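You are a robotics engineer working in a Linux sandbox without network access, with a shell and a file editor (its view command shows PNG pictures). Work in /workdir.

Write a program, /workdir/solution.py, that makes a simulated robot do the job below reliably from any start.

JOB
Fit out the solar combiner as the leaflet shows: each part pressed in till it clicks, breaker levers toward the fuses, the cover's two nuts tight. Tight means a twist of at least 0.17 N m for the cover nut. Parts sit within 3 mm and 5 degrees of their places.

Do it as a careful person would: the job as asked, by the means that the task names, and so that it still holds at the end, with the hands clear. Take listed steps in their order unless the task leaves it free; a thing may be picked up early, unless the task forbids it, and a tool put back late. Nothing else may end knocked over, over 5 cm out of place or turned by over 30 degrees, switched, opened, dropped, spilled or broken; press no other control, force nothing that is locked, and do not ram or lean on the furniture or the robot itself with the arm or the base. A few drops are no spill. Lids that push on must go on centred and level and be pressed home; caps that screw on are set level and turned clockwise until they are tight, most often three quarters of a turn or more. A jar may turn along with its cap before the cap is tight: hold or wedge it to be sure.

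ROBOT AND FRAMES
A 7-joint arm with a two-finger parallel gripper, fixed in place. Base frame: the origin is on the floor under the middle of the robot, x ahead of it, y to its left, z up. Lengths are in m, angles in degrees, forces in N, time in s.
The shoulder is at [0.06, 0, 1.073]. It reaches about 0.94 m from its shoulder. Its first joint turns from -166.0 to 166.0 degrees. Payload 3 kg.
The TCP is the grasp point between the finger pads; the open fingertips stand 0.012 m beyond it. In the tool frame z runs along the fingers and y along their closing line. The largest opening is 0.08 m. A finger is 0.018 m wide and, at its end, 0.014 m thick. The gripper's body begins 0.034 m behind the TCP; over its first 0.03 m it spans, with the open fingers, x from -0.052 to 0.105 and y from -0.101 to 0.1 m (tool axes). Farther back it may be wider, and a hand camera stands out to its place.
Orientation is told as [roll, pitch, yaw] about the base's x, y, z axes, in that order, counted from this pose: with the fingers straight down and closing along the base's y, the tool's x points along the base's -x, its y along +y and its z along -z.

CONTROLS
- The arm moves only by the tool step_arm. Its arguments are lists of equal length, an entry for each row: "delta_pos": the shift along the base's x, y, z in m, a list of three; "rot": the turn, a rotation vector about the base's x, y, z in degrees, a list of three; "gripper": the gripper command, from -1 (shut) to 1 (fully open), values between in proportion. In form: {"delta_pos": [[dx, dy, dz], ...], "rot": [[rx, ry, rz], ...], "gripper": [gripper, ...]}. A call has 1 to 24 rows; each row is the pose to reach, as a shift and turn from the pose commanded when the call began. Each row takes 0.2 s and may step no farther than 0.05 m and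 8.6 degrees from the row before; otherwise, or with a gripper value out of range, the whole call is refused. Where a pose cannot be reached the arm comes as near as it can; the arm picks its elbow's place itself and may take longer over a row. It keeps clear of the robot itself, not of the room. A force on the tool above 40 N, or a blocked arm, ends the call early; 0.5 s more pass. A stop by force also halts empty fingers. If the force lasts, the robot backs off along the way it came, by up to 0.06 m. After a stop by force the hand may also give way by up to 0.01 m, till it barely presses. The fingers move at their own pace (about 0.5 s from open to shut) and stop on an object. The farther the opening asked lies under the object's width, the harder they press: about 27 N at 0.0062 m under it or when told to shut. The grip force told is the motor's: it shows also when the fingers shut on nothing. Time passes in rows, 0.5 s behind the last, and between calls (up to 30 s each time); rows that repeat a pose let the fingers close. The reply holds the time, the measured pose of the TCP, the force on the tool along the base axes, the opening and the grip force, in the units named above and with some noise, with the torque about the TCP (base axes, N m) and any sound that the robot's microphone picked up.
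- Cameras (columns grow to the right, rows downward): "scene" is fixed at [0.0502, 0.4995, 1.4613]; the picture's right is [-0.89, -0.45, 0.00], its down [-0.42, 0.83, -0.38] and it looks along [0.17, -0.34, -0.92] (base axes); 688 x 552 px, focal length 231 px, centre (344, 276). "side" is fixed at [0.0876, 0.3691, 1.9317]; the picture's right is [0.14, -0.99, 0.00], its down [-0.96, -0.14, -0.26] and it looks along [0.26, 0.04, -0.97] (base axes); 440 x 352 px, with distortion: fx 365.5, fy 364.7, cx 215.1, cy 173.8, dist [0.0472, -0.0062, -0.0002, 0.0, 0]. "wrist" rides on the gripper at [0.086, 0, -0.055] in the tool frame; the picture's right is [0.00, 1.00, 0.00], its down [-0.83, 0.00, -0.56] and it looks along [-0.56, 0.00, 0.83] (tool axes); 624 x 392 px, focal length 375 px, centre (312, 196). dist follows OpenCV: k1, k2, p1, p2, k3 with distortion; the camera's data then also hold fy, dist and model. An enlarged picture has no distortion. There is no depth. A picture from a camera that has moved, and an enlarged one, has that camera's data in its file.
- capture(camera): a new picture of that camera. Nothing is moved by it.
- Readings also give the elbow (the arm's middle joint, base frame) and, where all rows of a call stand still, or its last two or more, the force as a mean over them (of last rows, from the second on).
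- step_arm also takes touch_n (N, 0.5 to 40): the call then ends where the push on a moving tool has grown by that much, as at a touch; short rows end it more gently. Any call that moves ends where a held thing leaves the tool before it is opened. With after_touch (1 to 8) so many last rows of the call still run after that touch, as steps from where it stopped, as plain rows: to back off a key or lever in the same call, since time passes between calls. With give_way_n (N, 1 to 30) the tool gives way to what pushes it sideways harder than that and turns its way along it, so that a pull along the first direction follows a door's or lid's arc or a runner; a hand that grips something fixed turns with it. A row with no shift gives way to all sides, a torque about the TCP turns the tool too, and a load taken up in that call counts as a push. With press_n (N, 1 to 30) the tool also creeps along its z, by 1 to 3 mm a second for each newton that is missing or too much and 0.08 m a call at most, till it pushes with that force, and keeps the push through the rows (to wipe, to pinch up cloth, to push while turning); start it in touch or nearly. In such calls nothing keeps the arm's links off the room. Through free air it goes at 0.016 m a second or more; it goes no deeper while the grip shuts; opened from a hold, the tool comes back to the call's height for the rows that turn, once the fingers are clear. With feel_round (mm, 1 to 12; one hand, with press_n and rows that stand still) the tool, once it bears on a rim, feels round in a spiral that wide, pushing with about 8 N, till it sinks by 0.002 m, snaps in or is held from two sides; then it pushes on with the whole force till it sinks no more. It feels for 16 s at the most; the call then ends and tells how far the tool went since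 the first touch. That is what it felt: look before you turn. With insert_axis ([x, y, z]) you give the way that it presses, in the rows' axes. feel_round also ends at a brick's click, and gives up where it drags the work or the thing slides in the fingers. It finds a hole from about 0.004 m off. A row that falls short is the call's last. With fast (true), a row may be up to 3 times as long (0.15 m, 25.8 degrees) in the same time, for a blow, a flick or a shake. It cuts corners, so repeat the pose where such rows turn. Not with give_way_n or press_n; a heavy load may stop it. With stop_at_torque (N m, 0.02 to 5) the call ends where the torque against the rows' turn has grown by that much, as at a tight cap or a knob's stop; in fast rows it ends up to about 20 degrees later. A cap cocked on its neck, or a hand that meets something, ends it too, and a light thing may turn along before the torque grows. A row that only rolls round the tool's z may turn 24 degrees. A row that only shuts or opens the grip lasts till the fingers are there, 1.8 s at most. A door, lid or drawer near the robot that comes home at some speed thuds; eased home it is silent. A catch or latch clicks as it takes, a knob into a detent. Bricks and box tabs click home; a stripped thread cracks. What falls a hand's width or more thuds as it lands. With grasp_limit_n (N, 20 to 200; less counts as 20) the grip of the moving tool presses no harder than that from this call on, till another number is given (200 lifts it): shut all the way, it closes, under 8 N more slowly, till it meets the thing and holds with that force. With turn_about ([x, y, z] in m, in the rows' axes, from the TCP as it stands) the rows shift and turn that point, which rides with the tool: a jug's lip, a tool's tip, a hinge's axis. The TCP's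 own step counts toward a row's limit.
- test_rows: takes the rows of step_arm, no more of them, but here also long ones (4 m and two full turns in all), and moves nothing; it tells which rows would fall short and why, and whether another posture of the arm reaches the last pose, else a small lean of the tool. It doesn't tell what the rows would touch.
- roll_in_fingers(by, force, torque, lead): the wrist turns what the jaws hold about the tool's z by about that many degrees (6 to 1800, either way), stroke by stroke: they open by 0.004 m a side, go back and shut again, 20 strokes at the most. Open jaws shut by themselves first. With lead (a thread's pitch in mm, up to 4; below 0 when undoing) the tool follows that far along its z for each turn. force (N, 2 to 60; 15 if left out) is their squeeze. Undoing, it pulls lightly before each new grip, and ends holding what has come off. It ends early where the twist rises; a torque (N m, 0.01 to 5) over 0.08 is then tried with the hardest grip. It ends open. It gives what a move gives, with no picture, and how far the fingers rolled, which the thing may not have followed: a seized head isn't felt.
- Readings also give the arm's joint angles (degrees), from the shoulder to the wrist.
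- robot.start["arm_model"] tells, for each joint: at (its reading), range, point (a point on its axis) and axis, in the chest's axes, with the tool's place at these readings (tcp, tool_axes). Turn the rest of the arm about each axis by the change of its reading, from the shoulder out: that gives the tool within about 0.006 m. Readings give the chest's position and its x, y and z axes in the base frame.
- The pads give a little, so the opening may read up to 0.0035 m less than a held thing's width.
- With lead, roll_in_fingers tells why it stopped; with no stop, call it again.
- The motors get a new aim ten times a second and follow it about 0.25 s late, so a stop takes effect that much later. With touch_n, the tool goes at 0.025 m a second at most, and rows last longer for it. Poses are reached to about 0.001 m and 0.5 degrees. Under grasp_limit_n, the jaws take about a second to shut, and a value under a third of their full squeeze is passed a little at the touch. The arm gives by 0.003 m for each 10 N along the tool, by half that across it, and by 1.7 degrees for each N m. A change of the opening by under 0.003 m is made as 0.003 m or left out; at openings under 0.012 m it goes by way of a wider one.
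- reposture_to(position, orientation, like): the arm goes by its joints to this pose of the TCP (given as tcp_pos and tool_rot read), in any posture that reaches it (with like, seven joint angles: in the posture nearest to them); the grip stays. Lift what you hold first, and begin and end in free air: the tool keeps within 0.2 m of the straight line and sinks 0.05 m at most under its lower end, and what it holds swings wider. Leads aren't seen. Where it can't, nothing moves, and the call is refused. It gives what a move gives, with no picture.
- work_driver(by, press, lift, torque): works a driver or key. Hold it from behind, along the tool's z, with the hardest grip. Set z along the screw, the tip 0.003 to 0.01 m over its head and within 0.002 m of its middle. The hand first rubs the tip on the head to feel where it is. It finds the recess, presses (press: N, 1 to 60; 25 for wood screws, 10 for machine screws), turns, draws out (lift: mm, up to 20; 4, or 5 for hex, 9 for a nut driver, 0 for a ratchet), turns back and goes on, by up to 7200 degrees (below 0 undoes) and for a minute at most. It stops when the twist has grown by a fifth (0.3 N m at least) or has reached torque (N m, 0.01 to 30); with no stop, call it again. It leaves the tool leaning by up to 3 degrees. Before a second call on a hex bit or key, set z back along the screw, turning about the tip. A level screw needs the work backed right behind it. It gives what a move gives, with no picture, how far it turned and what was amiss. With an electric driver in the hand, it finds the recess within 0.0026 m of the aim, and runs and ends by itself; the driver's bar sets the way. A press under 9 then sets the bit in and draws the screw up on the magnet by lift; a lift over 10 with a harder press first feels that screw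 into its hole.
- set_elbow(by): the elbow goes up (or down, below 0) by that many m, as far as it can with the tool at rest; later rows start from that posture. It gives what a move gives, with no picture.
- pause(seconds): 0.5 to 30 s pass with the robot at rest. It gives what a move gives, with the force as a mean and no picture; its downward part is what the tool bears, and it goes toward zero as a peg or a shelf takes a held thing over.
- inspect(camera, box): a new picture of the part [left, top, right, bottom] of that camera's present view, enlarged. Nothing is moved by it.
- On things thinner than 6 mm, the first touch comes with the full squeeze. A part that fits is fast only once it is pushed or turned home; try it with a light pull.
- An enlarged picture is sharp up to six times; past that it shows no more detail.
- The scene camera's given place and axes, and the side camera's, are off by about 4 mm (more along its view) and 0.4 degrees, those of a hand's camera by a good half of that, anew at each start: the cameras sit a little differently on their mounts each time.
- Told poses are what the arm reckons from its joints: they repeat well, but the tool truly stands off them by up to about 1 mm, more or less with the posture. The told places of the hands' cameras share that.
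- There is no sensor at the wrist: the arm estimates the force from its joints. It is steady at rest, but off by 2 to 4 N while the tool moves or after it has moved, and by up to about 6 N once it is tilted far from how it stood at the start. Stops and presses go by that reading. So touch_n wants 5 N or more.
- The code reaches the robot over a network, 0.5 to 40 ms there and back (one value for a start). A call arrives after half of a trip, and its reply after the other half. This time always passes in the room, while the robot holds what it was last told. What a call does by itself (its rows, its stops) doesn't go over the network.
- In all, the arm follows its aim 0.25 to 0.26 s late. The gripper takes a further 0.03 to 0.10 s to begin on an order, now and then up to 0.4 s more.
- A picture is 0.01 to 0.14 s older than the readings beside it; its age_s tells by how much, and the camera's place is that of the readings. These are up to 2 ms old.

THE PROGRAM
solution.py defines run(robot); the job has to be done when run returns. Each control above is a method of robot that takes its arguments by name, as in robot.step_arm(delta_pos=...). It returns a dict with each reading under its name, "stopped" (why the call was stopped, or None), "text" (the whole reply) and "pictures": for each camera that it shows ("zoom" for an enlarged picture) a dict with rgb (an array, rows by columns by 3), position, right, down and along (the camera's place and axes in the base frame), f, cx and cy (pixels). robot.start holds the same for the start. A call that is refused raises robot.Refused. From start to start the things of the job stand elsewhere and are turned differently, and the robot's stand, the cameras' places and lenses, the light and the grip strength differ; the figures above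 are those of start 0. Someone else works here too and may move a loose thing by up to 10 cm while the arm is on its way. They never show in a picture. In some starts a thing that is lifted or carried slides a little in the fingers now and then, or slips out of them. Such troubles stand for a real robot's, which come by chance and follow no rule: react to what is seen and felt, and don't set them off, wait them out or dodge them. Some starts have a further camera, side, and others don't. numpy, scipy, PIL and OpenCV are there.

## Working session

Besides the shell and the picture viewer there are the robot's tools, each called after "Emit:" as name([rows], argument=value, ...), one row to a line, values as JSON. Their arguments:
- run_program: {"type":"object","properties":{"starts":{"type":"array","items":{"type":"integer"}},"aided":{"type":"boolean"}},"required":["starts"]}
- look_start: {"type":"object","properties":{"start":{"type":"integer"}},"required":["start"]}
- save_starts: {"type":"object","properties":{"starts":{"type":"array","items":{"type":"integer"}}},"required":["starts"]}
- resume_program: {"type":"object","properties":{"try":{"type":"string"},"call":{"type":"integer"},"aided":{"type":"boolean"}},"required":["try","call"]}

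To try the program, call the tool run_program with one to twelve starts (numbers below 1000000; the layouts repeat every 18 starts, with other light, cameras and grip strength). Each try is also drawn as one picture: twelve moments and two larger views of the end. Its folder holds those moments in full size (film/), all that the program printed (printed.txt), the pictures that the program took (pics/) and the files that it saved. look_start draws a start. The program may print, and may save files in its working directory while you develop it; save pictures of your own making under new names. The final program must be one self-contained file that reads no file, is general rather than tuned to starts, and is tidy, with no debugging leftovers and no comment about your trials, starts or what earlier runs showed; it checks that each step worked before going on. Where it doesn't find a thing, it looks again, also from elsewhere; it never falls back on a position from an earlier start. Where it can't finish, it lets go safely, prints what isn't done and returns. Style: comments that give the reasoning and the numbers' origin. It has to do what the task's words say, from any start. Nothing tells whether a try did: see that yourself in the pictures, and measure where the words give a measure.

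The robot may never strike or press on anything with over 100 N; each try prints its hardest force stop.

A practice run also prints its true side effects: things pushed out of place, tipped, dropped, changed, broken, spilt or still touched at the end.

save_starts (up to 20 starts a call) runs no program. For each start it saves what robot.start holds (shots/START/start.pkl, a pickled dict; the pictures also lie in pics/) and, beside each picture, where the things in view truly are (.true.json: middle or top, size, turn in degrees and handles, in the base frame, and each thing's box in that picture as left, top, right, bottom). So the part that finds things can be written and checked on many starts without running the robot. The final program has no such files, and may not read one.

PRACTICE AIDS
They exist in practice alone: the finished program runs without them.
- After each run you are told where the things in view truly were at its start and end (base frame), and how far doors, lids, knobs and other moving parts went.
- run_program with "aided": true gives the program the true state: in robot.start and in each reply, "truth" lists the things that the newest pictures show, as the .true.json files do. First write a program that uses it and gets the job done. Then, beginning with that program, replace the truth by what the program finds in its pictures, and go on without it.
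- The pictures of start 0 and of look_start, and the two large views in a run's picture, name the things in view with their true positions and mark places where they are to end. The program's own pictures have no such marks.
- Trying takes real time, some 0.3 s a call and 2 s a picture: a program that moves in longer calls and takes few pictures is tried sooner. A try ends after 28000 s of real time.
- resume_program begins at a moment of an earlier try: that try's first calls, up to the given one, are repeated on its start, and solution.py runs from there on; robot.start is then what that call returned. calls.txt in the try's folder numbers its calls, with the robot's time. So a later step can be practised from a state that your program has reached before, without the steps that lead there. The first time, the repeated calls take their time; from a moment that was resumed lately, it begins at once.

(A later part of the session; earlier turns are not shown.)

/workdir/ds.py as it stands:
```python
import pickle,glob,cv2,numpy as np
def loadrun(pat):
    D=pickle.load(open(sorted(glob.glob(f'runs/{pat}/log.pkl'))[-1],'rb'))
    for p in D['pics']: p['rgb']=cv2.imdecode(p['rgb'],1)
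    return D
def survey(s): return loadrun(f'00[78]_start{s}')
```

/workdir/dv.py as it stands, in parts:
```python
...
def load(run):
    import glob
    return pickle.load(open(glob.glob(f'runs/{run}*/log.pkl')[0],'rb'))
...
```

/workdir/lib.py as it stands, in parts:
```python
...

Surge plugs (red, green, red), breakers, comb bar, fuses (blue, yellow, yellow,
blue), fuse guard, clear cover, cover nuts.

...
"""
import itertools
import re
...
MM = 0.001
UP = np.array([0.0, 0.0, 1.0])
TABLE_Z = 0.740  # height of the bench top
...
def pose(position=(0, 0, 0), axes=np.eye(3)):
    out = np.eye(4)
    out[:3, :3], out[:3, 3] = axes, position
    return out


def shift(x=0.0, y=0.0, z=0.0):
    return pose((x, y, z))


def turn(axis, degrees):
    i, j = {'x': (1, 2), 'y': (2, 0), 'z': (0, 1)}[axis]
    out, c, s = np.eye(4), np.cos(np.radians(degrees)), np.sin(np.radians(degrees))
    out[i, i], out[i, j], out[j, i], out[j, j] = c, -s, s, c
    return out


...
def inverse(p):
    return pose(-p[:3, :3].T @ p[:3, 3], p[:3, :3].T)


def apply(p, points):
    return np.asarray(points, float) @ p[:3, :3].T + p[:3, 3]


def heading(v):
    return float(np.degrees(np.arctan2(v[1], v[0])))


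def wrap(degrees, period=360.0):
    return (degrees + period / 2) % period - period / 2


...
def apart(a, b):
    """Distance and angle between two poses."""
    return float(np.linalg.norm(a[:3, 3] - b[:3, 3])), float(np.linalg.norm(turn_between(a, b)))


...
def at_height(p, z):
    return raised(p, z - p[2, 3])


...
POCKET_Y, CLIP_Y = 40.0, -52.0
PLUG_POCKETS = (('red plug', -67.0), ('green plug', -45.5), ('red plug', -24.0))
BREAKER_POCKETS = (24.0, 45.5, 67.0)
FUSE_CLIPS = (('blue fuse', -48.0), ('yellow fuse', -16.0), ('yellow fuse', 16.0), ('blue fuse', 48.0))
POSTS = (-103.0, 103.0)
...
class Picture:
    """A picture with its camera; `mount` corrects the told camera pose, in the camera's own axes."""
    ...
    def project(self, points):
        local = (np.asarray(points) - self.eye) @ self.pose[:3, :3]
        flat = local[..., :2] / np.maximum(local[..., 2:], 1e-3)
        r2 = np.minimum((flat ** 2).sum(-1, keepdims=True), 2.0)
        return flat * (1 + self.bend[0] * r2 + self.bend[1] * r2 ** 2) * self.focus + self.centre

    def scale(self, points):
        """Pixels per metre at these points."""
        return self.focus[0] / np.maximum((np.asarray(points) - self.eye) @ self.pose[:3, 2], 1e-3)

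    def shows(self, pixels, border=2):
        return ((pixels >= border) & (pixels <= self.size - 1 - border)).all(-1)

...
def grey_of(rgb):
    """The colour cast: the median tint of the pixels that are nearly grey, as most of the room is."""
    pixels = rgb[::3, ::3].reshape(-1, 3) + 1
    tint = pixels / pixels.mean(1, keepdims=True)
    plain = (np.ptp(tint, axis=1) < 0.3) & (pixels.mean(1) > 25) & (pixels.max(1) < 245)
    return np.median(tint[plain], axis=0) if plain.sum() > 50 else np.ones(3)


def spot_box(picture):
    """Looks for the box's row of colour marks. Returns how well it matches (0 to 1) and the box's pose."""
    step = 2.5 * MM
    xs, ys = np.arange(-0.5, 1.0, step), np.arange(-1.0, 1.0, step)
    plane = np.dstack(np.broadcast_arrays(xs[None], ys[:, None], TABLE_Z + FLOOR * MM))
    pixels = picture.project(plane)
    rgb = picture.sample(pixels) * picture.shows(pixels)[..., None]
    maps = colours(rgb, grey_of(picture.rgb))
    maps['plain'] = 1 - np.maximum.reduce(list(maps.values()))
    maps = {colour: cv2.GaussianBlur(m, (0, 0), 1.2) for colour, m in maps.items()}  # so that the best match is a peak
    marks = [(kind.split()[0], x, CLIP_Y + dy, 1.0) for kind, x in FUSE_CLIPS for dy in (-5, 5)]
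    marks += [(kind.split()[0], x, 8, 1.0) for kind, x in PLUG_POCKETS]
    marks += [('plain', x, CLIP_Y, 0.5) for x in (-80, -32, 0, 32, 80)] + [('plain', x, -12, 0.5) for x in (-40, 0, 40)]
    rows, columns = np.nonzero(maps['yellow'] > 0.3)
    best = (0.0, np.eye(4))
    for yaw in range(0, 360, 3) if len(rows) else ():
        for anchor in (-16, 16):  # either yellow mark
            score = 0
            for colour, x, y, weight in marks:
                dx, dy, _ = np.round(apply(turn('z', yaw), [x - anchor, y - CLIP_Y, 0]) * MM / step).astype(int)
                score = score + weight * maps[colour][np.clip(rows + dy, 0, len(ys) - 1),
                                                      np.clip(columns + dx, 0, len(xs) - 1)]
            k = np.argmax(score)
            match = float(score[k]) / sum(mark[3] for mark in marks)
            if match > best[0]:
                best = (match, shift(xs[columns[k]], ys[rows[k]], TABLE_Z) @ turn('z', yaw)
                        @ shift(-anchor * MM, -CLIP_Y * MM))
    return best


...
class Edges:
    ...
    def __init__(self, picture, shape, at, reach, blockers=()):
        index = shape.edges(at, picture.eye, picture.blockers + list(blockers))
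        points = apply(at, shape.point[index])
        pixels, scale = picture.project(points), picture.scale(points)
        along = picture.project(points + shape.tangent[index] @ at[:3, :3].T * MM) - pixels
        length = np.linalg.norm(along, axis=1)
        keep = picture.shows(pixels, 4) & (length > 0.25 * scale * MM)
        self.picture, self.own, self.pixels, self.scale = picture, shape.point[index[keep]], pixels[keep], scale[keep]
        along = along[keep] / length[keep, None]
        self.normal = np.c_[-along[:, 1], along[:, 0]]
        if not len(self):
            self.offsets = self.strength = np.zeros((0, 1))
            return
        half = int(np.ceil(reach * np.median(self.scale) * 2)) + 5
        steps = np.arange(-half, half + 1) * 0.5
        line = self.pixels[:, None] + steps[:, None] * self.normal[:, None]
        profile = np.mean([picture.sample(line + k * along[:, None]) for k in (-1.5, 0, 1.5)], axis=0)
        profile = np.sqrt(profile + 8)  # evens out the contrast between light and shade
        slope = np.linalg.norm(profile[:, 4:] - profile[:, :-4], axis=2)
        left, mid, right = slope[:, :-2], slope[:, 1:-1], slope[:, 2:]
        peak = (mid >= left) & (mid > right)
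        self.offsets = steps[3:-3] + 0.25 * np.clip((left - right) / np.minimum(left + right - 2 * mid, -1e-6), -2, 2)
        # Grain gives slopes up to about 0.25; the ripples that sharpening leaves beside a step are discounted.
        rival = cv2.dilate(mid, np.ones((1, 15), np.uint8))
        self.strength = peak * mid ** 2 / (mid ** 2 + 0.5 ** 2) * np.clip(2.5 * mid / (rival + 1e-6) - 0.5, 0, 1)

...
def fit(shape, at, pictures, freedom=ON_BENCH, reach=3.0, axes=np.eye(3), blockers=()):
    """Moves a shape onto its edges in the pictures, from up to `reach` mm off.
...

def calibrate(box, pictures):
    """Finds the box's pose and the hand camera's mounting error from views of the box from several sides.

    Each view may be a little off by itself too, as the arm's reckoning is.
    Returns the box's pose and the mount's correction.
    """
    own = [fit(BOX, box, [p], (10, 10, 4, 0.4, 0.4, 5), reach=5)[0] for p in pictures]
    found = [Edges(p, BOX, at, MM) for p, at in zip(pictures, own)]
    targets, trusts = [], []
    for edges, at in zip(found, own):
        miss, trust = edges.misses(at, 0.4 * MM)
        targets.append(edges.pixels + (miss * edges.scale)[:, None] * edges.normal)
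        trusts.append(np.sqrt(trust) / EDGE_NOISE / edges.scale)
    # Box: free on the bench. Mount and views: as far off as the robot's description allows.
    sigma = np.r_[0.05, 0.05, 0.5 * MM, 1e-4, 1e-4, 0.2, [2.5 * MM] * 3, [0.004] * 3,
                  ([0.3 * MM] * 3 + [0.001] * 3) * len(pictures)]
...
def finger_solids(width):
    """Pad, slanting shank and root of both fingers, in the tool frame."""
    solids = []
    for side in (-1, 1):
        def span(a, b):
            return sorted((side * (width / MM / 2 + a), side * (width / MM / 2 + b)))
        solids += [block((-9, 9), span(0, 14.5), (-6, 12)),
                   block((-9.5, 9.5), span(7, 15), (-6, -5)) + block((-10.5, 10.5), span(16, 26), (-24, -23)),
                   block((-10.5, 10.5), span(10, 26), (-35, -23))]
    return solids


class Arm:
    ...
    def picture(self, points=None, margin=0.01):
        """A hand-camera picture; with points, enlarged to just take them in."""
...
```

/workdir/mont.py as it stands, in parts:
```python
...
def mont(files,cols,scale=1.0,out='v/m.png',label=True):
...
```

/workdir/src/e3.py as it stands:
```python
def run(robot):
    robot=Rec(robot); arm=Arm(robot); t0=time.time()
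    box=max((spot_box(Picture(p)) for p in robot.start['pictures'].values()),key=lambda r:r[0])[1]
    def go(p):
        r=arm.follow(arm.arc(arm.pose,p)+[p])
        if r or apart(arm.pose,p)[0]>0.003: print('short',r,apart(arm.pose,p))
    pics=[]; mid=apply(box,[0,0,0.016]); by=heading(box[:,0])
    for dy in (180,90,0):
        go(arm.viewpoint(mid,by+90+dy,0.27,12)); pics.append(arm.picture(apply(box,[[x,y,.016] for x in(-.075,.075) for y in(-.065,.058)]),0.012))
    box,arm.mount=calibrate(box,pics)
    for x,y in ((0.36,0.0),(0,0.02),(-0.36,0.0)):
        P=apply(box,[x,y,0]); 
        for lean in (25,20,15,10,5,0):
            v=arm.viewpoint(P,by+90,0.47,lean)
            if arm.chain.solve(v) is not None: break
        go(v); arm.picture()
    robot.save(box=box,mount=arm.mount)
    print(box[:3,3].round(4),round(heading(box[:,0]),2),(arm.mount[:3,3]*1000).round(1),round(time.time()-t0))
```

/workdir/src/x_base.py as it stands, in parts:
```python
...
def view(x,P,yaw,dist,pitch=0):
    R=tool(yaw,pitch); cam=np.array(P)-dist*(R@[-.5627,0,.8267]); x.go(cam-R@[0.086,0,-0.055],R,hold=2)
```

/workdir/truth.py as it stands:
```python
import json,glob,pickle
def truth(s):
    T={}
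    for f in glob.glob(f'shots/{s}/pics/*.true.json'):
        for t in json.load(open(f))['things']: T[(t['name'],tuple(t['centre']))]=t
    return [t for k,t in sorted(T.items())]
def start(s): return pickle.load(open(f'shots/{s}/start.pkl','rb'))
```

View /workdir/v/m.png

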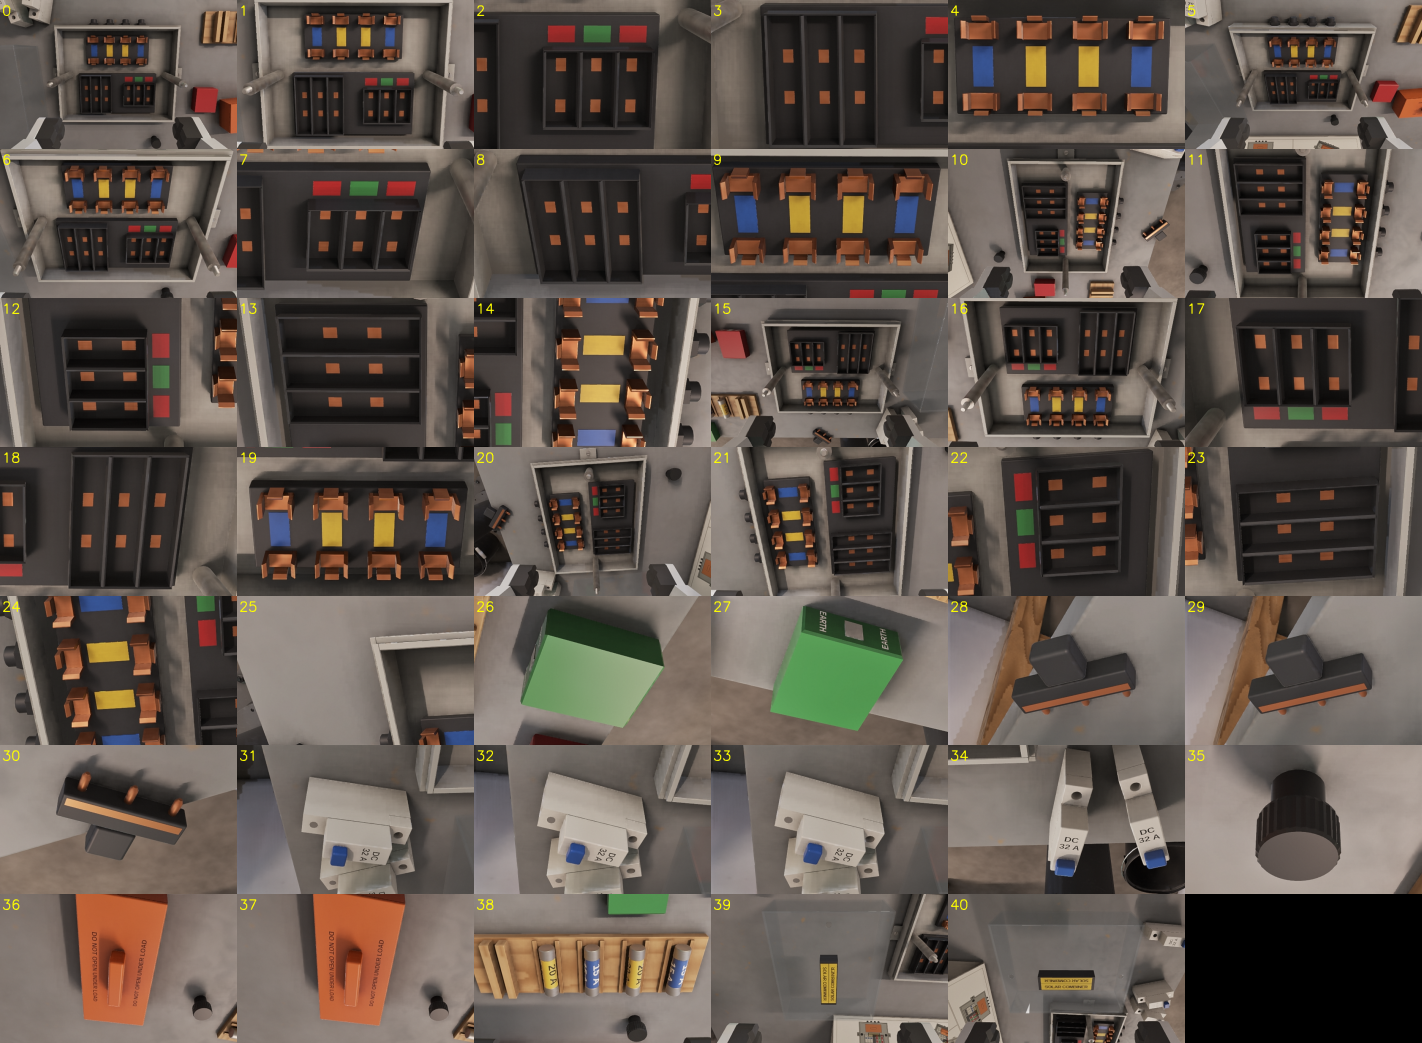

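```bash
cd /workdir && cat > src/c_shape.py <<'EOF'


# ---------------------------------------------------------------- shapes

def block(x, y, z, colour=None, bevel=(0, 0)):
    """A block from its three ranges; bevel cuts its lower and its upper rim."""
    rings = [(z[0], bevel[0]), (z[0] + bevel[0], 0), (z[1] - bevel[1], 0), (z[1], bevel[1])]
    return [(a, b, h) for h, cut in rings for a in (x[0] + cut, x[1] - cut) for b in (y[0] + cut, y[1] - cut)], colour


def round_bar(diameter, span, colour=None, centre=(0, 0), axis='z'):
    angles = np.arange(24) * np.pi / 12
    ring = np.c_[np.cos(angles), np.sin(angles)] * diameter / 2 + centre
    return [(a, b, h) if axis == 'z' else (a, h, b) for h in span for a, b in ring], colour


def joined(first, second):
    """The convex solid that spans two others."""
    return first[0] + second[0], first[1]


def patch(x, y, z, colour=None, facing=UP):
    """A printed rectangle: a range along two axes, one number along the axis that it faces."""
    a, b, c, d = itertools.product(*(v if np.ndim(v) else (v,) for v in (x, y, z)))
    return np.array([a, b, d, c], float), colour, np.array(facing, float)


def disc(diameter, x, y, z, colour=None):
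    return np.array(round_bar(diameter, (z,), centre=(x, y))[0])[::2], colour, UP


class Shape:
    """Convex solids and flat prints, with samples along their edges and on their coloured faces."""

    def __init__(self, solids, prints=(), spacing=2.5, solid_edges=True):
        self.planes, self.solids, rows, self.coats = [], [], [], {}
        for corners, colour in solids:
            hull = ConvexHull(np.unique(np.array(corners, float), axis=0) * MM)
            self.planes.append(np.unique(hull.equations.round(6), axis=0))
            self.solids.append(hull.points[hull.vertices])
            for face, others in enumerate(hull.neighbors if solid_edges else ()):
                n1 = hull.equations[face, :3]
                self._coat(colour, hull.points[hull.simplices[face]], n1)
                for k, other in enumerate(others):
                    n2 = hull.equations[other, :3]
                    if face < other and n1 @ n2 < 0.999:
                        a, b = hull.points[np.delete(hull.simplices[face], k)]
                        rows += self._along(a, b, n1, n2, n1 @ n2 < 0.8, spacing)
        for corners, colour, normal in prints:
            for a, b in zip(corners * MM, np.roll(corners, -1, 0) * MM):
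                rows += self._along(a, b, normal, normal, True, spacing)
                self._coat(colour, np.array([a, b, corners.mean(0) * MM]), normal)
        self.point, self.tangent, self.n1, self.n2, self.crease = (
            [np.array(column) for column in zip(*rows)] if rows else [None] * 5)
        self.coats = {colour: [np.array(column) for column in zip(*spots)] for colour, spots in self.coats.items()}
        self.corners = np.concatenate(self.solids)
        self.firsts = np.cumsum([0] + [len(s) for s in self.solids[:-1]])
        self.low, self.high = self.corners.min(0), self.corners.max(0)
        self.middle, self.radius = (self.low + self.high) / 2, np.linalg.norm(self.high - self.low) / 2

    @staticmethod
    def _along(a, b, n1, n2, crease, spacing):
        length = np.linalg.norm(b - a)
        count = int(round(length / (spacing * MM))) or int(length > MM)
        return [(a + (b - a) * (k + 1) / (count + 1), (b - a) / length, n1, n2, crease) for k in range(count)]

    def _coat(self, colour, triangle, normal):
        area = np.linalg.norm(np.cross(triangle[1] - triangle[0], triangle[2] - triangle[0])) / 2
        if colour and area > 4 * MM * MM:
            spots = (triangle + triangle.mean(0)) / 2 if area > 60 * MM * MM else [triangle.mean(0)]
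            self.coats.setdefault(colour, []).extend((p, normal * area / len(spots)) for p in spots)

    def distance(self, points):
        """How far points (own frame) lie outside; never more than the true distance."""
        return np.min([(points @ p[:, :3].T + p[:, 3]).max(1) for p in self.planes], axis=0)

    def hides(self, points, eye, grown=-0.3 * MM):
        """Which lines of sight (own frame) pass through the shape."""
        hidden, sight = np.zeros(len(points), bool), eye - points
        nearest = np.clip(((self.middle - points) * sight).sum(1) / (sight ** 2).sum(1), 0, 1)
        near = np.linalg.norm(points + nearest[:, None] * sight - self.middle, axis=1) < self.radius + 3 * MM
        for p in self.planes if near.any() else ():
            depth, rate = points[near] @ p[:, :3].T + p[:, 3] - grown, sight[near] @ p[:, :3].T
            when = -depth / np.where(np.abs(rate) < 1e-12, 1e-12, rate)
            enter, leave = np.where(rate < 0, when, 0).max(1), np.where(rate >= 0, when, 1).min(1)
            hidden[near] |= np.maximum(enter, 0) < np.minimum(leave, 1)
        return hidden

    def edges(self, at, eye):
        """Indices of the edge samples that show from `eye`: outline, creases and prints."""
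        eye = apply(inverse(at), eye)
        sight = eye - self.point
        sight /= np.linalg.norm(sight, axis=1)[:, None]
        c1, c2 = (sight * self.n1).sum(1), (sight * self.n2).sum(1)
        index = np.flatnonzero((c1 * c2 < 0) | (self.crease & (np.minimum(c1, c2) > 0.12)))
        return index[~self.hides(self.point[index], eye)]

    def faces(self, at, eye):
        """For each colour: the points of that colour that show from `eye`, and the area that each stands for."""
        own_eye = apply(inverse(at), eye)
        for colour, (points, areas) in self.coats.items():
            sight = own_eye - points
            weight = (sight * areas).sum(1) / np.linalg.norm(sight, axis=1)
            seen = weight > 0
            seen[seen] = ~self.hides(points[seen], own_eye)
            yield colour, apply(at, points[seen]), weight[seen]


def gap(first, first_at, second, second_at):
    """The clearance between two shapes, from their extents along separating axes; never more than it truly is."""
    between = inverse(first_at) @ second_at
    rough = np.linalg.norm(apply(between, second.middle) - first.middle) - first.radius - second.radius
    if rough > 0.03:
        return rough
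    own, other = np.eye(3), between[:3, :3].T
    axes = np.r_[own, other, np.cross(own[:, None], other).reshape(9, 3), [apply(between, second.middle) * (1, 1, 0)]]
    length = np.linalg.norm(axes, axis=1)
    axes = axes[length > 0.01] / length[length > 0.01, None]
    a, b = first.corners @ axes.T, apply(between, second.corners) @ axes.T
    ahead = np.minimum.reduceat(b, second.firsts) - np.maximum.reduceat(a, first.firsts)[:, None]
    behind = np.minimum.reduceat(a, first.firsts)[:, None] - np.maximum.reduceat(b, second.firsts)
    return float(np.maximum(ahead, behind).max(2).min())
EOF
cat > src/d_models.py <<'EOF'


# ---------------------------------------------------------------- the kit
# All sizes were measured in calibrated close-up pictures.
# The box's frame: origin on the bench under its middle, x toward the breakers, y to the rear.

FLOOR = 16.3  # the floor of the pockets, which is also the level of the colour marks
POCKET_Y, CLIP_Y = 40.0, -52.0
PLUG_POCKETS = (('red plug', -67.0), ('green plug', -45.5), ('red plug', -24.0))
BREAKER_POCKETS = (24.0, 45.5, 67.0)
FUSE_CLIPS = (('blue fuse', -48.0), ('yellow fuse', -16.0), ('yellow fuse', 16.0), ('blue fuse', 48.0))
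POSTS = (-103.0, 103.0)
POST_TOP, STUD_TOP, RIM_TOP = 95.5, 106.0, 33.0


def both(half):
    return -half, half


def _box():
    marks = [(x, CLIP_Y, 12.2, 24.2, kind.split()[0]) for kind, x in FUSE_CLIPS]
    marks += [(x, 8, 16.2, 10.2, kind.split()[0]) for kind, x in PLUG_POCKETS]
    pockets = [x for _, x in PLUG_POCKETS] + list(BREAKER_POCKETS)
    marks += [(x, POCKET_Y + dy, 6.2, 8.2, 'copper') for x in pockets for dy in both(13)]
    prints = [patch((x - w / 2, x + w / 2), (y - d / 2, y + d / 2), FLOOR, colour) for x, y, w, d, colour in marks]
    solids = [block(both(124), span, (0, RIM_TOP)) for span in ((-101, -93), (93, 101))]
    solids += [block(span, both(101), (0, RIM_TOP)) for span in ((-124, -116), (116, 124))]
    solids += [block(both(136), both(12), (0, 5)), block(both(60), (-113, -100), (0, 24))]  # fixing tabs, cable glands
    solids += [round_bar(16, (0, POST_TOP), centre=(x, 0)) for x in POSTS]
    solids += [round_bar(6, (POST_TOP, STUD_TOP), centre=(x, 0)) for x in POSTS]
    for centre, half in ((-45.5, 23), (45.5, 39.5)):  # the pockets' walls
        y, z = (POCKET_Y - half - 1.5, POCKET_Y + half + 1.5), (0, FLOOR + 11)
        solids += [block((x - 1.5, x + 1.5), y, z) for x in centre + 21.5 * np.arange(-1.5, 2)]
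        solids += [block((centre - 33, centre + 33), (e - 1, e + 1), z) for e in (POCKET_Y - half, POCKET_Y + half)]
    solids += [block(both(60), span, (0, FLOOR + 19)) for span in ((-81, -67), (-37, -23))]  # the rows of clips
    solids += [block(both(116), both(93), (0, FLOOR - 0.5))]
    return Shape(solids, prints, solid_edges=False)


BOX = _box()


class Kind:
    """A sort of loose thing.

    sign: the colour that gives it away, that patch's least width (mm) and its middle in the thing's frame.
    rests: the ways it can lie, likeliest first, each with the turn about the vertical after which it looks the same.
    """

    def __init__(self, name, count, shape, sign, rests):
        self.name, self.count, self.shape = name, count, shape
        self.colour, self.sign_width, self.sign_at = sign[0], sign[1] * MM, np.array(sign[2]) * MM
        self.rests = rests

    def resting(self, rest, position, yaw):
        """The pose in which it lies with its middle above `position`."""
        at = turn('z', yaw) @ rest
        middle = apply(at, self.shape.middle)
        return pose(np.asarray(position) - (middle[0], middle[1], apply(at, self.shape.corners)[:, 2].min())) @ at


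UPRIGHT, ON_LEFT, ON_RIGHT, ON_BACK = np.eye(4), turn('y', -90), turn('y', 90), turn('x', -90)


def _plug(colour, count):
    shape = Shape([block(both(9), both(22.5), (0, 54), colour)])
    return Kind(colour + ' plug', count, shape, (colour, 14, (0, 0, 27)), [(ON_LEFT, 180), (UPRIGHT, 180), (ON_BACK, 180)])


def _fuse(colour):
    solids = [round_bar(14.3, both(15.5), colour, axis='y')]
    solids += [round_bar(14.3, span, 'plain', axis='y') for span in ((-25.5, -15.5), (15.5, 25.5))]
    return Kind(colour + ' fuse', 2, Shape(solids), (colour, 8, (0, 0, 0)), [(UPRIGHT, 180)])


def _breaker():  # the lever is on its -y side, the hole for the comb on its +y side
    solids = [block(both(9), both(39), (0, 45.5), 'pale'), block(both(9), both(22.5), (45.5, 67.5), 'pale'),
              block(both(6), (-15.5, -6), (67.5, 74), 'blue')]
    shape = Shape(solids, [disc(6.5, 0, 31, 45.5)])
    return Kind('breaker', 3, shape, ('blue', 5, (0, -11, 71)), [(UPRIGHT, 360), (ON_LEFT, 360), (ON_RIGHT, 360)])


def _comb():
    solids = [block(both(29), both(6), (10, 23), 'dark'), block(both(9.75), both(5.5), (23, 43), 'dark')]
    solids += [round_bar(4, (0.5, 10), centre=(x, 0)) for x in (-21.5, 0, 21.5)]
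    stripes = [patch(both(27.5), y, (11.3, 15.7), 'copper', (0, np.sign(y), 0)) for y in both(6)]
    return Kind('comb bar', 1, Shape(solids, stripes, 2.0), ('dark', 8, (0, 0, 25)), [(ON_BACK, 360)])


def _nut():
    solids = [round_bar(15, (0, 10), 'dark'), round_bar(22, (10, 24), 'dark')]
    return Kind('cover nut', 2, Shape(solids), ('dark', 12, (0, 0, 15)), [(UPRIGHT, 0), (turn('x', 109), 360)])


def _guard():
    solids = [block(both(69), both(33), (0, 33), 'orange'), block(both(24.5), both(6), (33, 52), 'orange')]
    return Kind('fuse guard', 1, Shape(solids, spacing=4), ('orange', 40, (0, 0, 30)), [(UPRIGHT, 180)])


def _cover():  # only its handle shows well; COVER_BULK is what it takes up
    shape = Shape([block(both(50), both(15), (75, 94.5))], [patch(both(46), both(14), 94.5, 'yellow')], 3)
    shape.corners = np.r_[shape.corners, [shape.middle * (1, 1, 0)]]
    return Kind('clear cover', 1, shape, ('yellow', 18, (0, 0, 94.5)), [(UPRIGHT, 180)])


def _board():
    shape = Shape([block(both(109.5), both(31.5), (0, 8), 'wood')], spacing=5)
    return Kind('fuse board', 1, shape, ('wood', 40, (0, 0, 8)), [(UPRIGHT, 180)])


KINDS = {kind.name: kind for kind in (_guard(), _cover(), _board(), _plug('red', 2), _plug('green', 1), _breaker(),
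                                      _fuse('blue'), _fuse('yellow'), _comb(), _nut())}
EOF
python3 - <<'EOF'
import re
s=open('/workdir/src/g_arm.py').read()
s=s.replace("""block((-9.5, 9.5), span(7, 15), (-6, -5)) + block((-10.5, 10.5), span(16, 26), (-24, -23)),""","""joined(block((-9.5, 9.5), span(7, 15), (-6, -5)), block((-10.5, 10.5), span(16, 26), (-24, -23))),""")
open('/workdir/src/g_arm.py','w').write(s)
EOF
cat > build.sh <<'EOF'
#!/bin/sh
# lib.py: library only (offline use); solution.py: library + extra files given
cd /workdir
cat src/[a-w]_*.py > lib.py
cat src/[a-w]_*.py "$@" > solution.py
python3 -c "import ast;ast.parse(open('solution.py').read())"
EOF
chmod +x build.sh; ./build.sh src/x_dev.py src/e3.py
cat > t1.py <<'EOF'
# colour statistics at true places
from lib import *
from ds import *; from truth import truth
import collections
S=collections.defaultdict(list)
for s in range(18):
    D=survey(s)
    for p in D['pics'][3:]:
        P=Picture(p); g=grey_of(P.rgb); L=np.log(P.rgb/g+12)
        for t in truth(s):
            c=np.array(t['centre']); c[2]=t['foot_top_z'][1]
            n=t['name']
            if n=='fuse guard': c=c+turn('z',t['yaw'])[:3,0]*0.045; c[2]=0.773
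            q=P.project(c)
            if not P.shows(q,10) or q[1]>285: continue
            x,y=q.round().astype(int); v=np.median(L[y-2:y+3,x-2:x+3].reshape(-1,3),0)
            bg=np.median(L[max(0,y-60):y+60,max(0,x-60):x+60].reshape(-1,3),0)
            S[n].append([v[0]-v[1],v[1]-v[2],v.mean()-bg.mean()])
            if n=='blue string fuse':
                c=np.array(t['centre'])+turn('z',t['yaw'])[:3,0]*0.02; c[2]=0.748; x,y=P.project(c).round().astype(int)
                if P.shows(P.project(c),5): v=np.median(L[y-2:y+3,x-2:x+3].reshape(-1,3),0); S['wood'].append([v[0]-v[1],v[1]-v[2],v.mean()-bg.mean()])
for n,v in S.items():
    v=np.array(v); print(f'{n:20s}',len(v),*[np.percentile(v[:,k],[0,10,50,90,100]).round(2) for k in range(3)])
EOF
python3 t1.py
```

```text
circuit breaker      89 [-0.03 -0.    0.01  0.03  0.04] [-0.03  0.01  0.02  0.03  0.04] [-0.13  0.11  0.41  0.59  0.76]
blue string fuse     56 [-0.23 -0.19 -0.13  0.06  0.19] [-0.49 -0.43 -0.31 -0.09  0.24] [-0.47 -0.34 -0.05  0.28  0.5 ]
wood                 56 [0.18 0.2  0.25 0.27 0.29] [0.23 0.27 0.3  0.34 0.36] [-0.57 -0.26 -0.14 -0.08 -0.02]
cover nut            46 [-0.03 -0.01  0.01  0.03  0.05] [-0.04 -0.02 -0.01  0.01  0.03] [-0.95 -0.93 -0.83 -0.58 -0.32]
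red surge plug       47 [0.56 0.77 1.02 1.16 1.18] [-0.06 -0.04 -0.02 -0.    0.02] [-0.54 -0.48 -0.37 -0.21  0.16]
yellow string fuse   65 [0.03 0.09 0.12 0.19 0.23] [0.25 0.43 0.64 0.73 0.78] [-0.15 -0.06  0.12  0.23  0.28]
fuse guard           19 [0.4  0.5  0.59 0.66 0.69] [0.18 0.37 0.52 0.61 0.62] [-0.18 -0.15 -0.02  0.13  0.19]
comb bar             24 [-0.02 -0.01  0.02  0.08  0.32] [-0.06 -0.04 -0.02  0.03  0.16] [-0.85 -0.79 -0.63 -0.4  -0.31]
fuse board           18 [-0.15 -0.11  0.03  0.16  0.16] [-0.36 -0.29 -0.15  0.22  0.26] [-1.18 -0.82 -0.51 -0.34  0.19]
green surge plug     14 [-0.61 -0.6  -0.55 -0.47 -0.29] [0.28 0.41 0.48 0.52 0.52] [-0.36 -0.35 -0.28 -0.17  0.1 ]
clear cover          11 [0.13 0.14 0.18 0.19 0.2 ] [0.73 0.75 0.83 0.9  0.9 ] [0.03 0.05 0.11 0.16 0.21]
```

```bash
cd /workdir && cat > src/e_vision.py <<'EOF'


# ---------------------------------------------------------------- pictures

def ramp(value, low, high):
    return np.clip((value - low) / (high - low), 0, 1)


def grey_of(rgb):
    """The colour cast: the median tint of the pixels that are nearly grey, as most of the room is."""
    pixels = np.asarray(rgb, np.float32)[::3, ::3].reshape(-1, 3) + 1
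    tint = pixels / pixels.mean(1, keepdims=True)
    plain = (np.ptp(tint, axis=1) < 0.3) & (pixels.mean(1) > 25) & (pixels.max(1) < 245)
    return np.median(tint[plain], axis=0) if plain.sum() > 50 else np.ones(3, np.float32)


# The kit's colours in the plane (log red/green, log green/blue): hue, its spread and the least strength.
HUES = {'red': (0, 12, 0.20), 'orange': (40, 12, 0.42), 'copper': (40, 15, 0.12), 'wood': (51, 10, 0.14),
        'yellow': (79, 9, 0.26), 'green': (139, 20, 0.12), 'blue': (-115, 20, 0.12)}


class Picture:
    """A picture with its camera. `mount` corrects the told camera pose, in the camera's own axes.

    blockers: (shape, pose) of what stands in the way of the view.
    """

    def __init__(self, data, mount=np.eye(4), grey=None, blockers=()):
        axes = Rotation.from_matrix(np.c_[data['right'], data['down'], data['along']]).as_matrix()
        self.told = pose(data['position'], axes)
        self.focus = np.array([data['f'], data.get('fy', data['f'])])
        self.centre = np.array([data['cx'], data['cy']]) - 0.5
        self.bend = data.get('dist', (0, 0))[:2]
        self.rgb = cv2.GaussianBlur(np.asarray(data['rgb'], np.float32), (0, 0), 0.8)
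        self.grey = grey_of(self.rgb) if grey is None else grey
        self.size = np.array(self.rgb.shape[1::-1])
        self.blockers = list(blockers)
        self.remount(mount)

    def remount(self, mount):
        self.pose = self.told @ mount
        self.eye = self.pose[:3, 3]

    def project(self, points):
        local = (np.asarray(points) - self.eye) @ self.pose[:3, :3]
        flat = local[..., :2] / np.maximum(local[..., 2:], 1e-3)
        r2 = np.minimum((flat ** 2).sum(-1, keepdims=True), 2.0)
        return flat * (1 + self.bend[0] * r2 + self.bend[1] * r2 ** 2) * self.focus + self.centre

    def point_at(self, pixel, z):
        """Where the hand camera's line of sight through a pixel has height z."""
        ray = self.pose[:3, :3] @ np.r_[(pixel - self.centre) / self.focus, 1]
        return self.eye + ray * (z - self.eye[2]) / min(ray[2], -0.05)

    def scale(self, points):
        """Pixels per metre at these points."""
        return self.focus[0] / np.maximum((np.asarray(points) - self.eye) @ self.pose[:3, 2], 1e-3)

    def shows(self, pixels, border=2):
        return ((pixels >= border) & (pixels <= self.size - 1 - border)).all(-1)

    def sample(self, pixels, image):
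        grid = np.clip(pixels, -9, 9999).astype(np.float32).reshape(-1, pixels.shape[-2], 2)
        values = cv2.remap(image, grid, None, cv2.INTER_LINEAR, borderMode=cv2.BORDER_REPLICATE)
        return values.reshape(pixels.shape[:-1] + values.shape[2:])

    def unblocked(self, points, blockers=()):
        seen = self.shows(self.project(points), 4)
        for shape, where in self.blockers + list(blockers):
            back = inverse(where)
            seen[seen] = ~shape.hides(apply(back, points[seen]), apply(back, self.eye), grown=1.5 * MM)
        return seen

    @functools.cached_property
    def colours(self):
        """How much each pixel looks like each of the kit's colours, 0 to 1."""
        logs = np.log(self.rgb / self.grey + 12).astype(np.float32)  # the offset calms the grain in dark places
        warm, sunny = logs[..., 0] - logs[..., 1], logs[..., 1] - logs[..., 2]
        hue, strength = np.degrees(np.arctan2(sunny, warm)), np.hypot(warm, sunny)
        maps = {name: ramp(np.abs(wrap(hue - middle)), spread + 9, spread) * ramp(strength, least, least + 0.12)
                for name, (middle, spread, least) in HUES.items()}
        maps['wood'] *= ramp(strength, 0.62, 0.52)
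        maps['plain'] = ramp(strength, 0.24, 0.12)
        # Dark and pale are told against the surroundings, since the light falls off along the bench.
        light = logs.mean(2)
        around = cv2.medianBlur(cv2.resize(light * 40, None, fx=0.25, fy=0.25).astype(np.uint8), 31)
        light -= cv2.resize(around, tuple(self.size)).astype(np.float32) / 40
        maps['dark'] = maps['plain'] * ramp(light, -0.12, -0.40)
        maps['pale'] = maps['plain'] * ramp(light, -0.60, 0.15)
        return maps

    @functools.cached_property
    def lines(self):
        """The direction of edges as a vector at twice their angle, about 1 long on a clear edge."""
        dx, dy = (cv2.Sobel(np.sqrt(self.rgb + 8), -1, *order) / 8 for order in ((1, 0), (0, 1)))
        xx, yy, xy = (dx * dx).sum(2), (dy * dy).sum(2), (dx * dy).sum(2)
        return cv2.GaussianBlur(np.dstack([xx - yy, 2 * xy]) / (xx + yy + 0.2 ** 2)[..., None], (0, 0), 1.0)

    def colour_match(self, shape, at, offsets=np.zeros((1, 2)), blockers=()):
        """How well a shape's colours are borne out (0 to 1), for each of some shifts in pixels."""
        matches = []
        for colour, points, weight in shape.faces(at, self.eye):
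            seen = self.unblocked(points, blockers)
            if seen.any():
                values = self.sample(self.project(points[seen]) + offsets[:, None], self.colours[colour])
                matches.append(values @ weight[seen] / weight[seen].sum())
        return np.mean(matches, axis=0) if matches else np.zeros(len(offsets))

    def line_match(self, shape, at, offsets):
        """How well a shape's edges are borne out (0 to 1), for each of some shifts in pixels."""
        index = shape.edges(at, self.eye)
        points = apply(at, shape.point[index])
        seen = self.unblocked(points)
        if seen.sum() < max(8, 0.4 * len(index)):
            return np.zeros(len(offsets))
        pixels = self.project(points[seen])
        dx, dy = (self.project(points[seen] + shape.tangent[index[seen]] @ at[:3, :3].T * MM) - pixels).T
        wanted = np.c_[dy * dy - dx * dx, -2 * dx * dy] / (dx * dx + dy * dy + 1e-9)[:, None]
        return (self.sample(pixels + offsets[:, None], self.lines) * wanted).sum(2).mean(1).clip(0)

    def best_of(self, shape, poses, span):
        """Tries these poses, each slid by up to `span` m along the bench. Returns the best one's score and pose."""
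        best = (0.0, poses[0])
        middle = apply(poses[0], shape.middle)
        reach = span * self.scale(middle)
        steps = np.linspace(-reach, reach, 2 * int(np.clip(reach / 1.5, 1, 9)) + 1)
        offsets = np.array(list(itertools.product(steps, steps)))
        for at in poses:
            score = self.line_match(shape, at, offsets)
            if score.max() > best[0]:
                score = score * (0.2 + 0.8 * self.colour_match(shape, at, offsets))
            if score.max() > best[0]:
                middle = apply(at, shape.middle)
                moved = self.point_at(self.project(middle) + offsets[score.argmax()], middle[2])
                best = (float(score.max()), pose(moved - middle) @ at)
        return best

    def patches(self, colour, width):
        """The middles (pixels) of the patches of a colour that are about `width` m wide or more, clearest first."""
        sigma = 0.4 * width * self.scale(self.point_at(self.centre, TABLE_Z))
        level = cv2.GaussianBlur(self.colours[colour], (0, 0), sigma)
        # A wider blur on top makes the middle of an evenly coloured patch its highest point.
        height = level + cv2.GaussianBlur(level, (0, 0), 1.5 * sigma)
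        window = np.ones((2 * int(2 * sigma) + 1,) * 2, np.uint8)
        rows, columns = np.nonzero((height >= cv2.dilate(height, window)) & (level > 0.3))
        return np.c_[columns, rows][np.argsort(-level[rows, columns])].astype(float)


def spot_box(picture):
    """Looks for the box's row of colour marks. Returns how well it matches (0 to 1) and the box's pose."""
    step = 2.5 * MM
    xs, ys = np.arange(-0.5, 1.0, step), np.arange(-1.0, 1.0, step)
    pixels = picture.project(np.dstack(np.broadcast_arrays(xs[None], ys[:, None], TABLE_Z + FLOOR * MM)))
    maps = {colour: cv2.GaussianBlur(picture.sample(pixels, picture.colours[colour]) * picture.shows(pixels), (0, 0), 1.2)
            for colour in ('red', 'green', 'blue', 'yellow', 'plain')}  # blurred, so that the best match is a peak
    marks = [(kind.split()[0], x, CLIP_Y + dy, 1.0) for kind, x in FUSE_CLIPS for dy in both(5)]
    marks += [(kind.split()[0], x, 8, 1.0) for kind, x in PLUG_POCKETS]
    marks += [('plain', x, CLIP_Y, 0.5) for x in (-80, -32, 0, 32, 80)] + [('plain', x, -12, 0.5) for x in (-40, 0, 40)]
    rows, columns = np.nonzero(maps['yellow'] > 0.3)
    best = (0.0, np.eye(4))
    for yaw in range(0, 360, 3) if len(rows) else ():
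        for anchor in both(16):  # either yellow mark
            score = 0
            for colour, x, y, weight in marks:
                dx, dy, _ = np.round(apply(turn('z', yaw), [x - anchor, y - CLIP_Y, 0]) * MM / step).astype(int)
                score = score + weight * maps[colour][np.clip(rows + dy, 0, len(ys) - 1),
                                                      np.clip(columns + dx, 0, len(xs) - 1)]
            k = np.argmax(score)
            match = float(score[k]) / sum(mark[3] for mark in marks)
            if match > best[0]:
                best = (match, shift(xs[columns[k]], ys[rows[k]], TABLE_Z) @ turn('z', yaw)
                        @ shift(-anchor * MM, -CLIP_Y * MM))
    return best
EOF
python3 - <<'EOF'
s=open('/workdir/src/f_fit.py').read()
s=s.replace("""        index = shape.edges(at, picture.eye, picture.blockers + list(blockers))
        points""","""        index = shape.edges(at, picture.eye)
        points""")
s=s.replace("keep = picture.shows(pixels, 4) & (length","keep = picture.unblocked(points, blockers) & (length")
s=s.replace("picture.sample(line + k * along[:, None])","picture.sample(line + k * along[:, None], picture.rgb)")
s=s.replace("""    own = [fit(BOX, box, [p], (10, 10, 4, 0.4, 0.4, 5), reach=5)[0] for p in pictures]
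""","""    own = [fit(BOX, spot_box(p)[1], [p], (10, 10, 4, 0.4, 0.4, 5), reach=3) for p in pictures]
    pictures, own = zip(*[(p, at) for p, (at, quality) in zip(pictures, own) if quality > 0.7])
    box = at_height(pose(own[0][:3, 3]) @ turn('z', heading(own[0][:, 0])), TABLE_Z)
""").replace("def calibrate(box, pictures)","def calibrate(pictures)")
open('/workdir/src/f_fit.py','w').write(s)
s=open('/workdir/src/a_head.py').read()
s=s.replace("import itertools","import functools\nimport itertools")
open('/workdir/src/a_head.py','w').write(s)
EOF
./build.sh
cat > t2.py <<'EOF'
from lib import *
from ds import *; from truth import start
import time
out={}
for s in range(18):
    D=survey(s); t=time.time()
    st=[spot_box(Picture(p)) for p in start(s)['pictures'].values()]
    g=grey_of(D['pics'][4]['rgb'])
    P=[Picture(p,grey=g) for p in D['pics'][:3]]
    sp=[spot_box(p) for p in P]
    q=[fit(BOX,a,[p],(10,10,4,.4,.4,5),3)[1] for p,(m,a) in zip(P,sp)]
    box,mount=calibrate(P)
    b=max(st,key=lambda r:r[0])
    print(s,[round(m,2) for m,a in st],np.round(np.array(apart(b[1],box))*[1000,1]),[round(m,2) for m,a in sp],np.round(q,2),(box[:3,3]*1000).round(1),round(heading(box[:,0]),2),(mount[:3,3]*1000).round(1),np.round([fit(BOX,box,[p],(.01,)*6,.3)[1] for p in P],2),round(time.time()-t,1))
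    out[s]=(box,mount,g)
pickle.dump(out,open('cal.pkl','wb'))
EOF
python3 t2.py
```

```text
0 [0.94, 0.49, 0.96] [1. 0.] [0.96, 0.96, 0.97] [0.92 0.9  0.9 ] [428.2 435.1 740.1] -44.96 [1.7 0.6 3.5] [0.9  0.87 0.89] 2.4
1 [0.96, 0.49, 0.97] [4. 0.] [0.96, 0.96, 0.97] [0.97 0.95 0.95] [392.1 399.7 740. ] -44.88 [ 0.3 -0.1 -0.4] [0.82 0.9  0.9 ] 2.3
2 [0.98, 0.97, 0.96] [2. 0.] [0.95, 0.96, 0.97] [0.96 0.95 0.95] [428.2 434.8 740.1] -44.98 [-1.6 -1.   2.3] [0.94 0.93 0.95] 2.3
3 [0.97, 0.95, 0.96] [8. 0.] [0.95, 0.96, 0.96] [0.96 0.94 0.95] [427.8 435.1 740. ] -45.05 [ 1.7 -0.5 -0.9] [0.92 0.88 0.93] 2.2
4 [0.97, 0.92, 0.96] [2. 0.] [0.96, 0.97, 0.97] [0.94 0.94 0.92] [710.4 105.2 740. ] -90.07 [-1.7  0.7 -0. ] [0.93 0.94 0.92] 2.2
5 [0.91, 0.98, 0.97] [2. 0.] [0.94, 0.96, 0.94] [0.96 0.94 0.95] [560.3   5.3 739.9] -89.98 [ 0.7 -0.2 -1.9] [0.96 0.91 0.94] 2.2
6 [0.81, 0.98, 0.96] [3. 0.] [0.96, 0.97, 0.97] [0.93 0.92 0.91] [559.8 -45.4 740. ] -89.6 [ 0.1 -1.2 -0.4] [0.9 0.9 0.9] 2.2
7 [0.98, 0.98, 0.84] [2. 0.] [0.93, 0.96, 0.96] [0.95 0.95 0.95] [357.4 435.  739.8] -44.97 [ 2.6  0.4 -4.3] [0.93 0.94 0.94] 2.2
8 [0.91, 0.95, 0.95] [3. 0.] [0.94, 0.94, 0.95] [0.96 0.95 0.95] [357.3 435.1 739.8] -44.96 [-0.3  1.7 -5. ] [0.95 0.95 0.95] 2.2
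9 [0.8, 0.91, 0.95] [8. 0.] [0.96, 0.96, 0.97] [0.93 0.9  0.92] [610.2 104.5 740.2] -90.04 [-1.   0.2  5.1] [0.91 0.9  0.92] 2.2
10 [0.97, 0.59, 0.96] [10.  0.] [0.95, 0.96, 0.97] [0.93 0.92 0.91] [464.  471.  740.1] -45.04 [-1.4 -1.4  2.9] [0.88 0.9  0.89] 2.1
11 [0.91, 0.96, 0.48] [8. 0.] [0.95, 0.97, 0.97] [0.97 0.96 0.97] [609.2 105.3 740.2] -89.81 [-1.7 -1.4  3.6] [0.92 0.93 0.89] 2.2
12 [0.98, 0.48, 0.97] [2. 0.] [0.94, 0.97, 0.96] [0.96 0.95 0.95] [356.8 576.2 740.1] -44.73 [ 0.2 -1.5  1.3] [0.89 0.94 0.87] 2.1
13 [0.98, 0.75, 0.96] [9. 0.] [0.96, 0.96, 0.96] [0.97 0.96 0.96] [497.3 434.7 740. ] -45.13 [0.5 0.3 1. ] [0.94 0.91 0.94] 2.1
14 [0.96, 0.98, 0.97] [2. 0.] [0.96, 0.96, 0.97] [0.97 0.96 0.96] [357.2 435.3 740. ] -44.95 [ 1.2 -0.2  0.5] [0.96 0.95 0.96] 2.2
15 [0.96, 0.91, 0.97] [6. 0.] [0.96, 0.95, 0.97] [0.96 0.94 0.95] [357.4 506.  739.9] -45.16 [-0.7 -0.3 -2.3] [0.95 0.94 0.95] 2.1
16 [0.9, 0.98, 0.95] [3. 0.] [0.95, 0.96, 0.97] [0.95 0.93 0.94] [ 435.  -357.1  740. ] -134.88 [0.1 1.  0.4] [0.94 0.87 0.88] 2.2
17 [0.97, 0.59, 0.73] [8. 0.] [0.96, 0.93, 0.97] [0.94 0.93 0.93] [428.3 364.5 740. ] -44.78 [0.7 3.  0.5] [0.92 0.93 0.93] 2.2
```

```bash
cd /workdir && cat > t3.py <<'EOF'
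from lib import *
from truth import *; from mont import mont
import pickle
cal=pickle.load(open('cal.pkl','rb'))
ims=[]
for s in range(18):
    box=cal[s][0]
    for t in truth(s):
        if 'lea' in t['name'] and 'clear' not in t['name']:
            print(s,t['name'],(apply(inverse(box),t['centre'])*1000).round(),t['size'],round(wrap(t['yaw']-heading(box[:,0]))),t['tilt'],t['foot_top_z'])
for s in (0,4,9,12,15,16):
    ims.append(start(s)['pictures']['scene']['rgb'][...,::-1].copy())
mont(ims,3,0.75)
print(sorted({t['name'] for s in range(18) for t in truth(s)}))
EOF
python3 t3.py
```

```text
8 leaflet [-57. 298. 133.] [0.42, 0.193, 0.265] -1 0 [0.74, 1.005]
17 leaflet [ 29. 318. 133.] [0.42, 0.193, 0.265] -12 0 [0.74, 1.005]
['blue string fuse', 'circuit breaker', 'clear cover', 'comb bar', 'cover nut', 'fuse board', 'fuse guard', 'green surge plug', 'leaflet', 'red surge plug', 'yellow string fuse']
```

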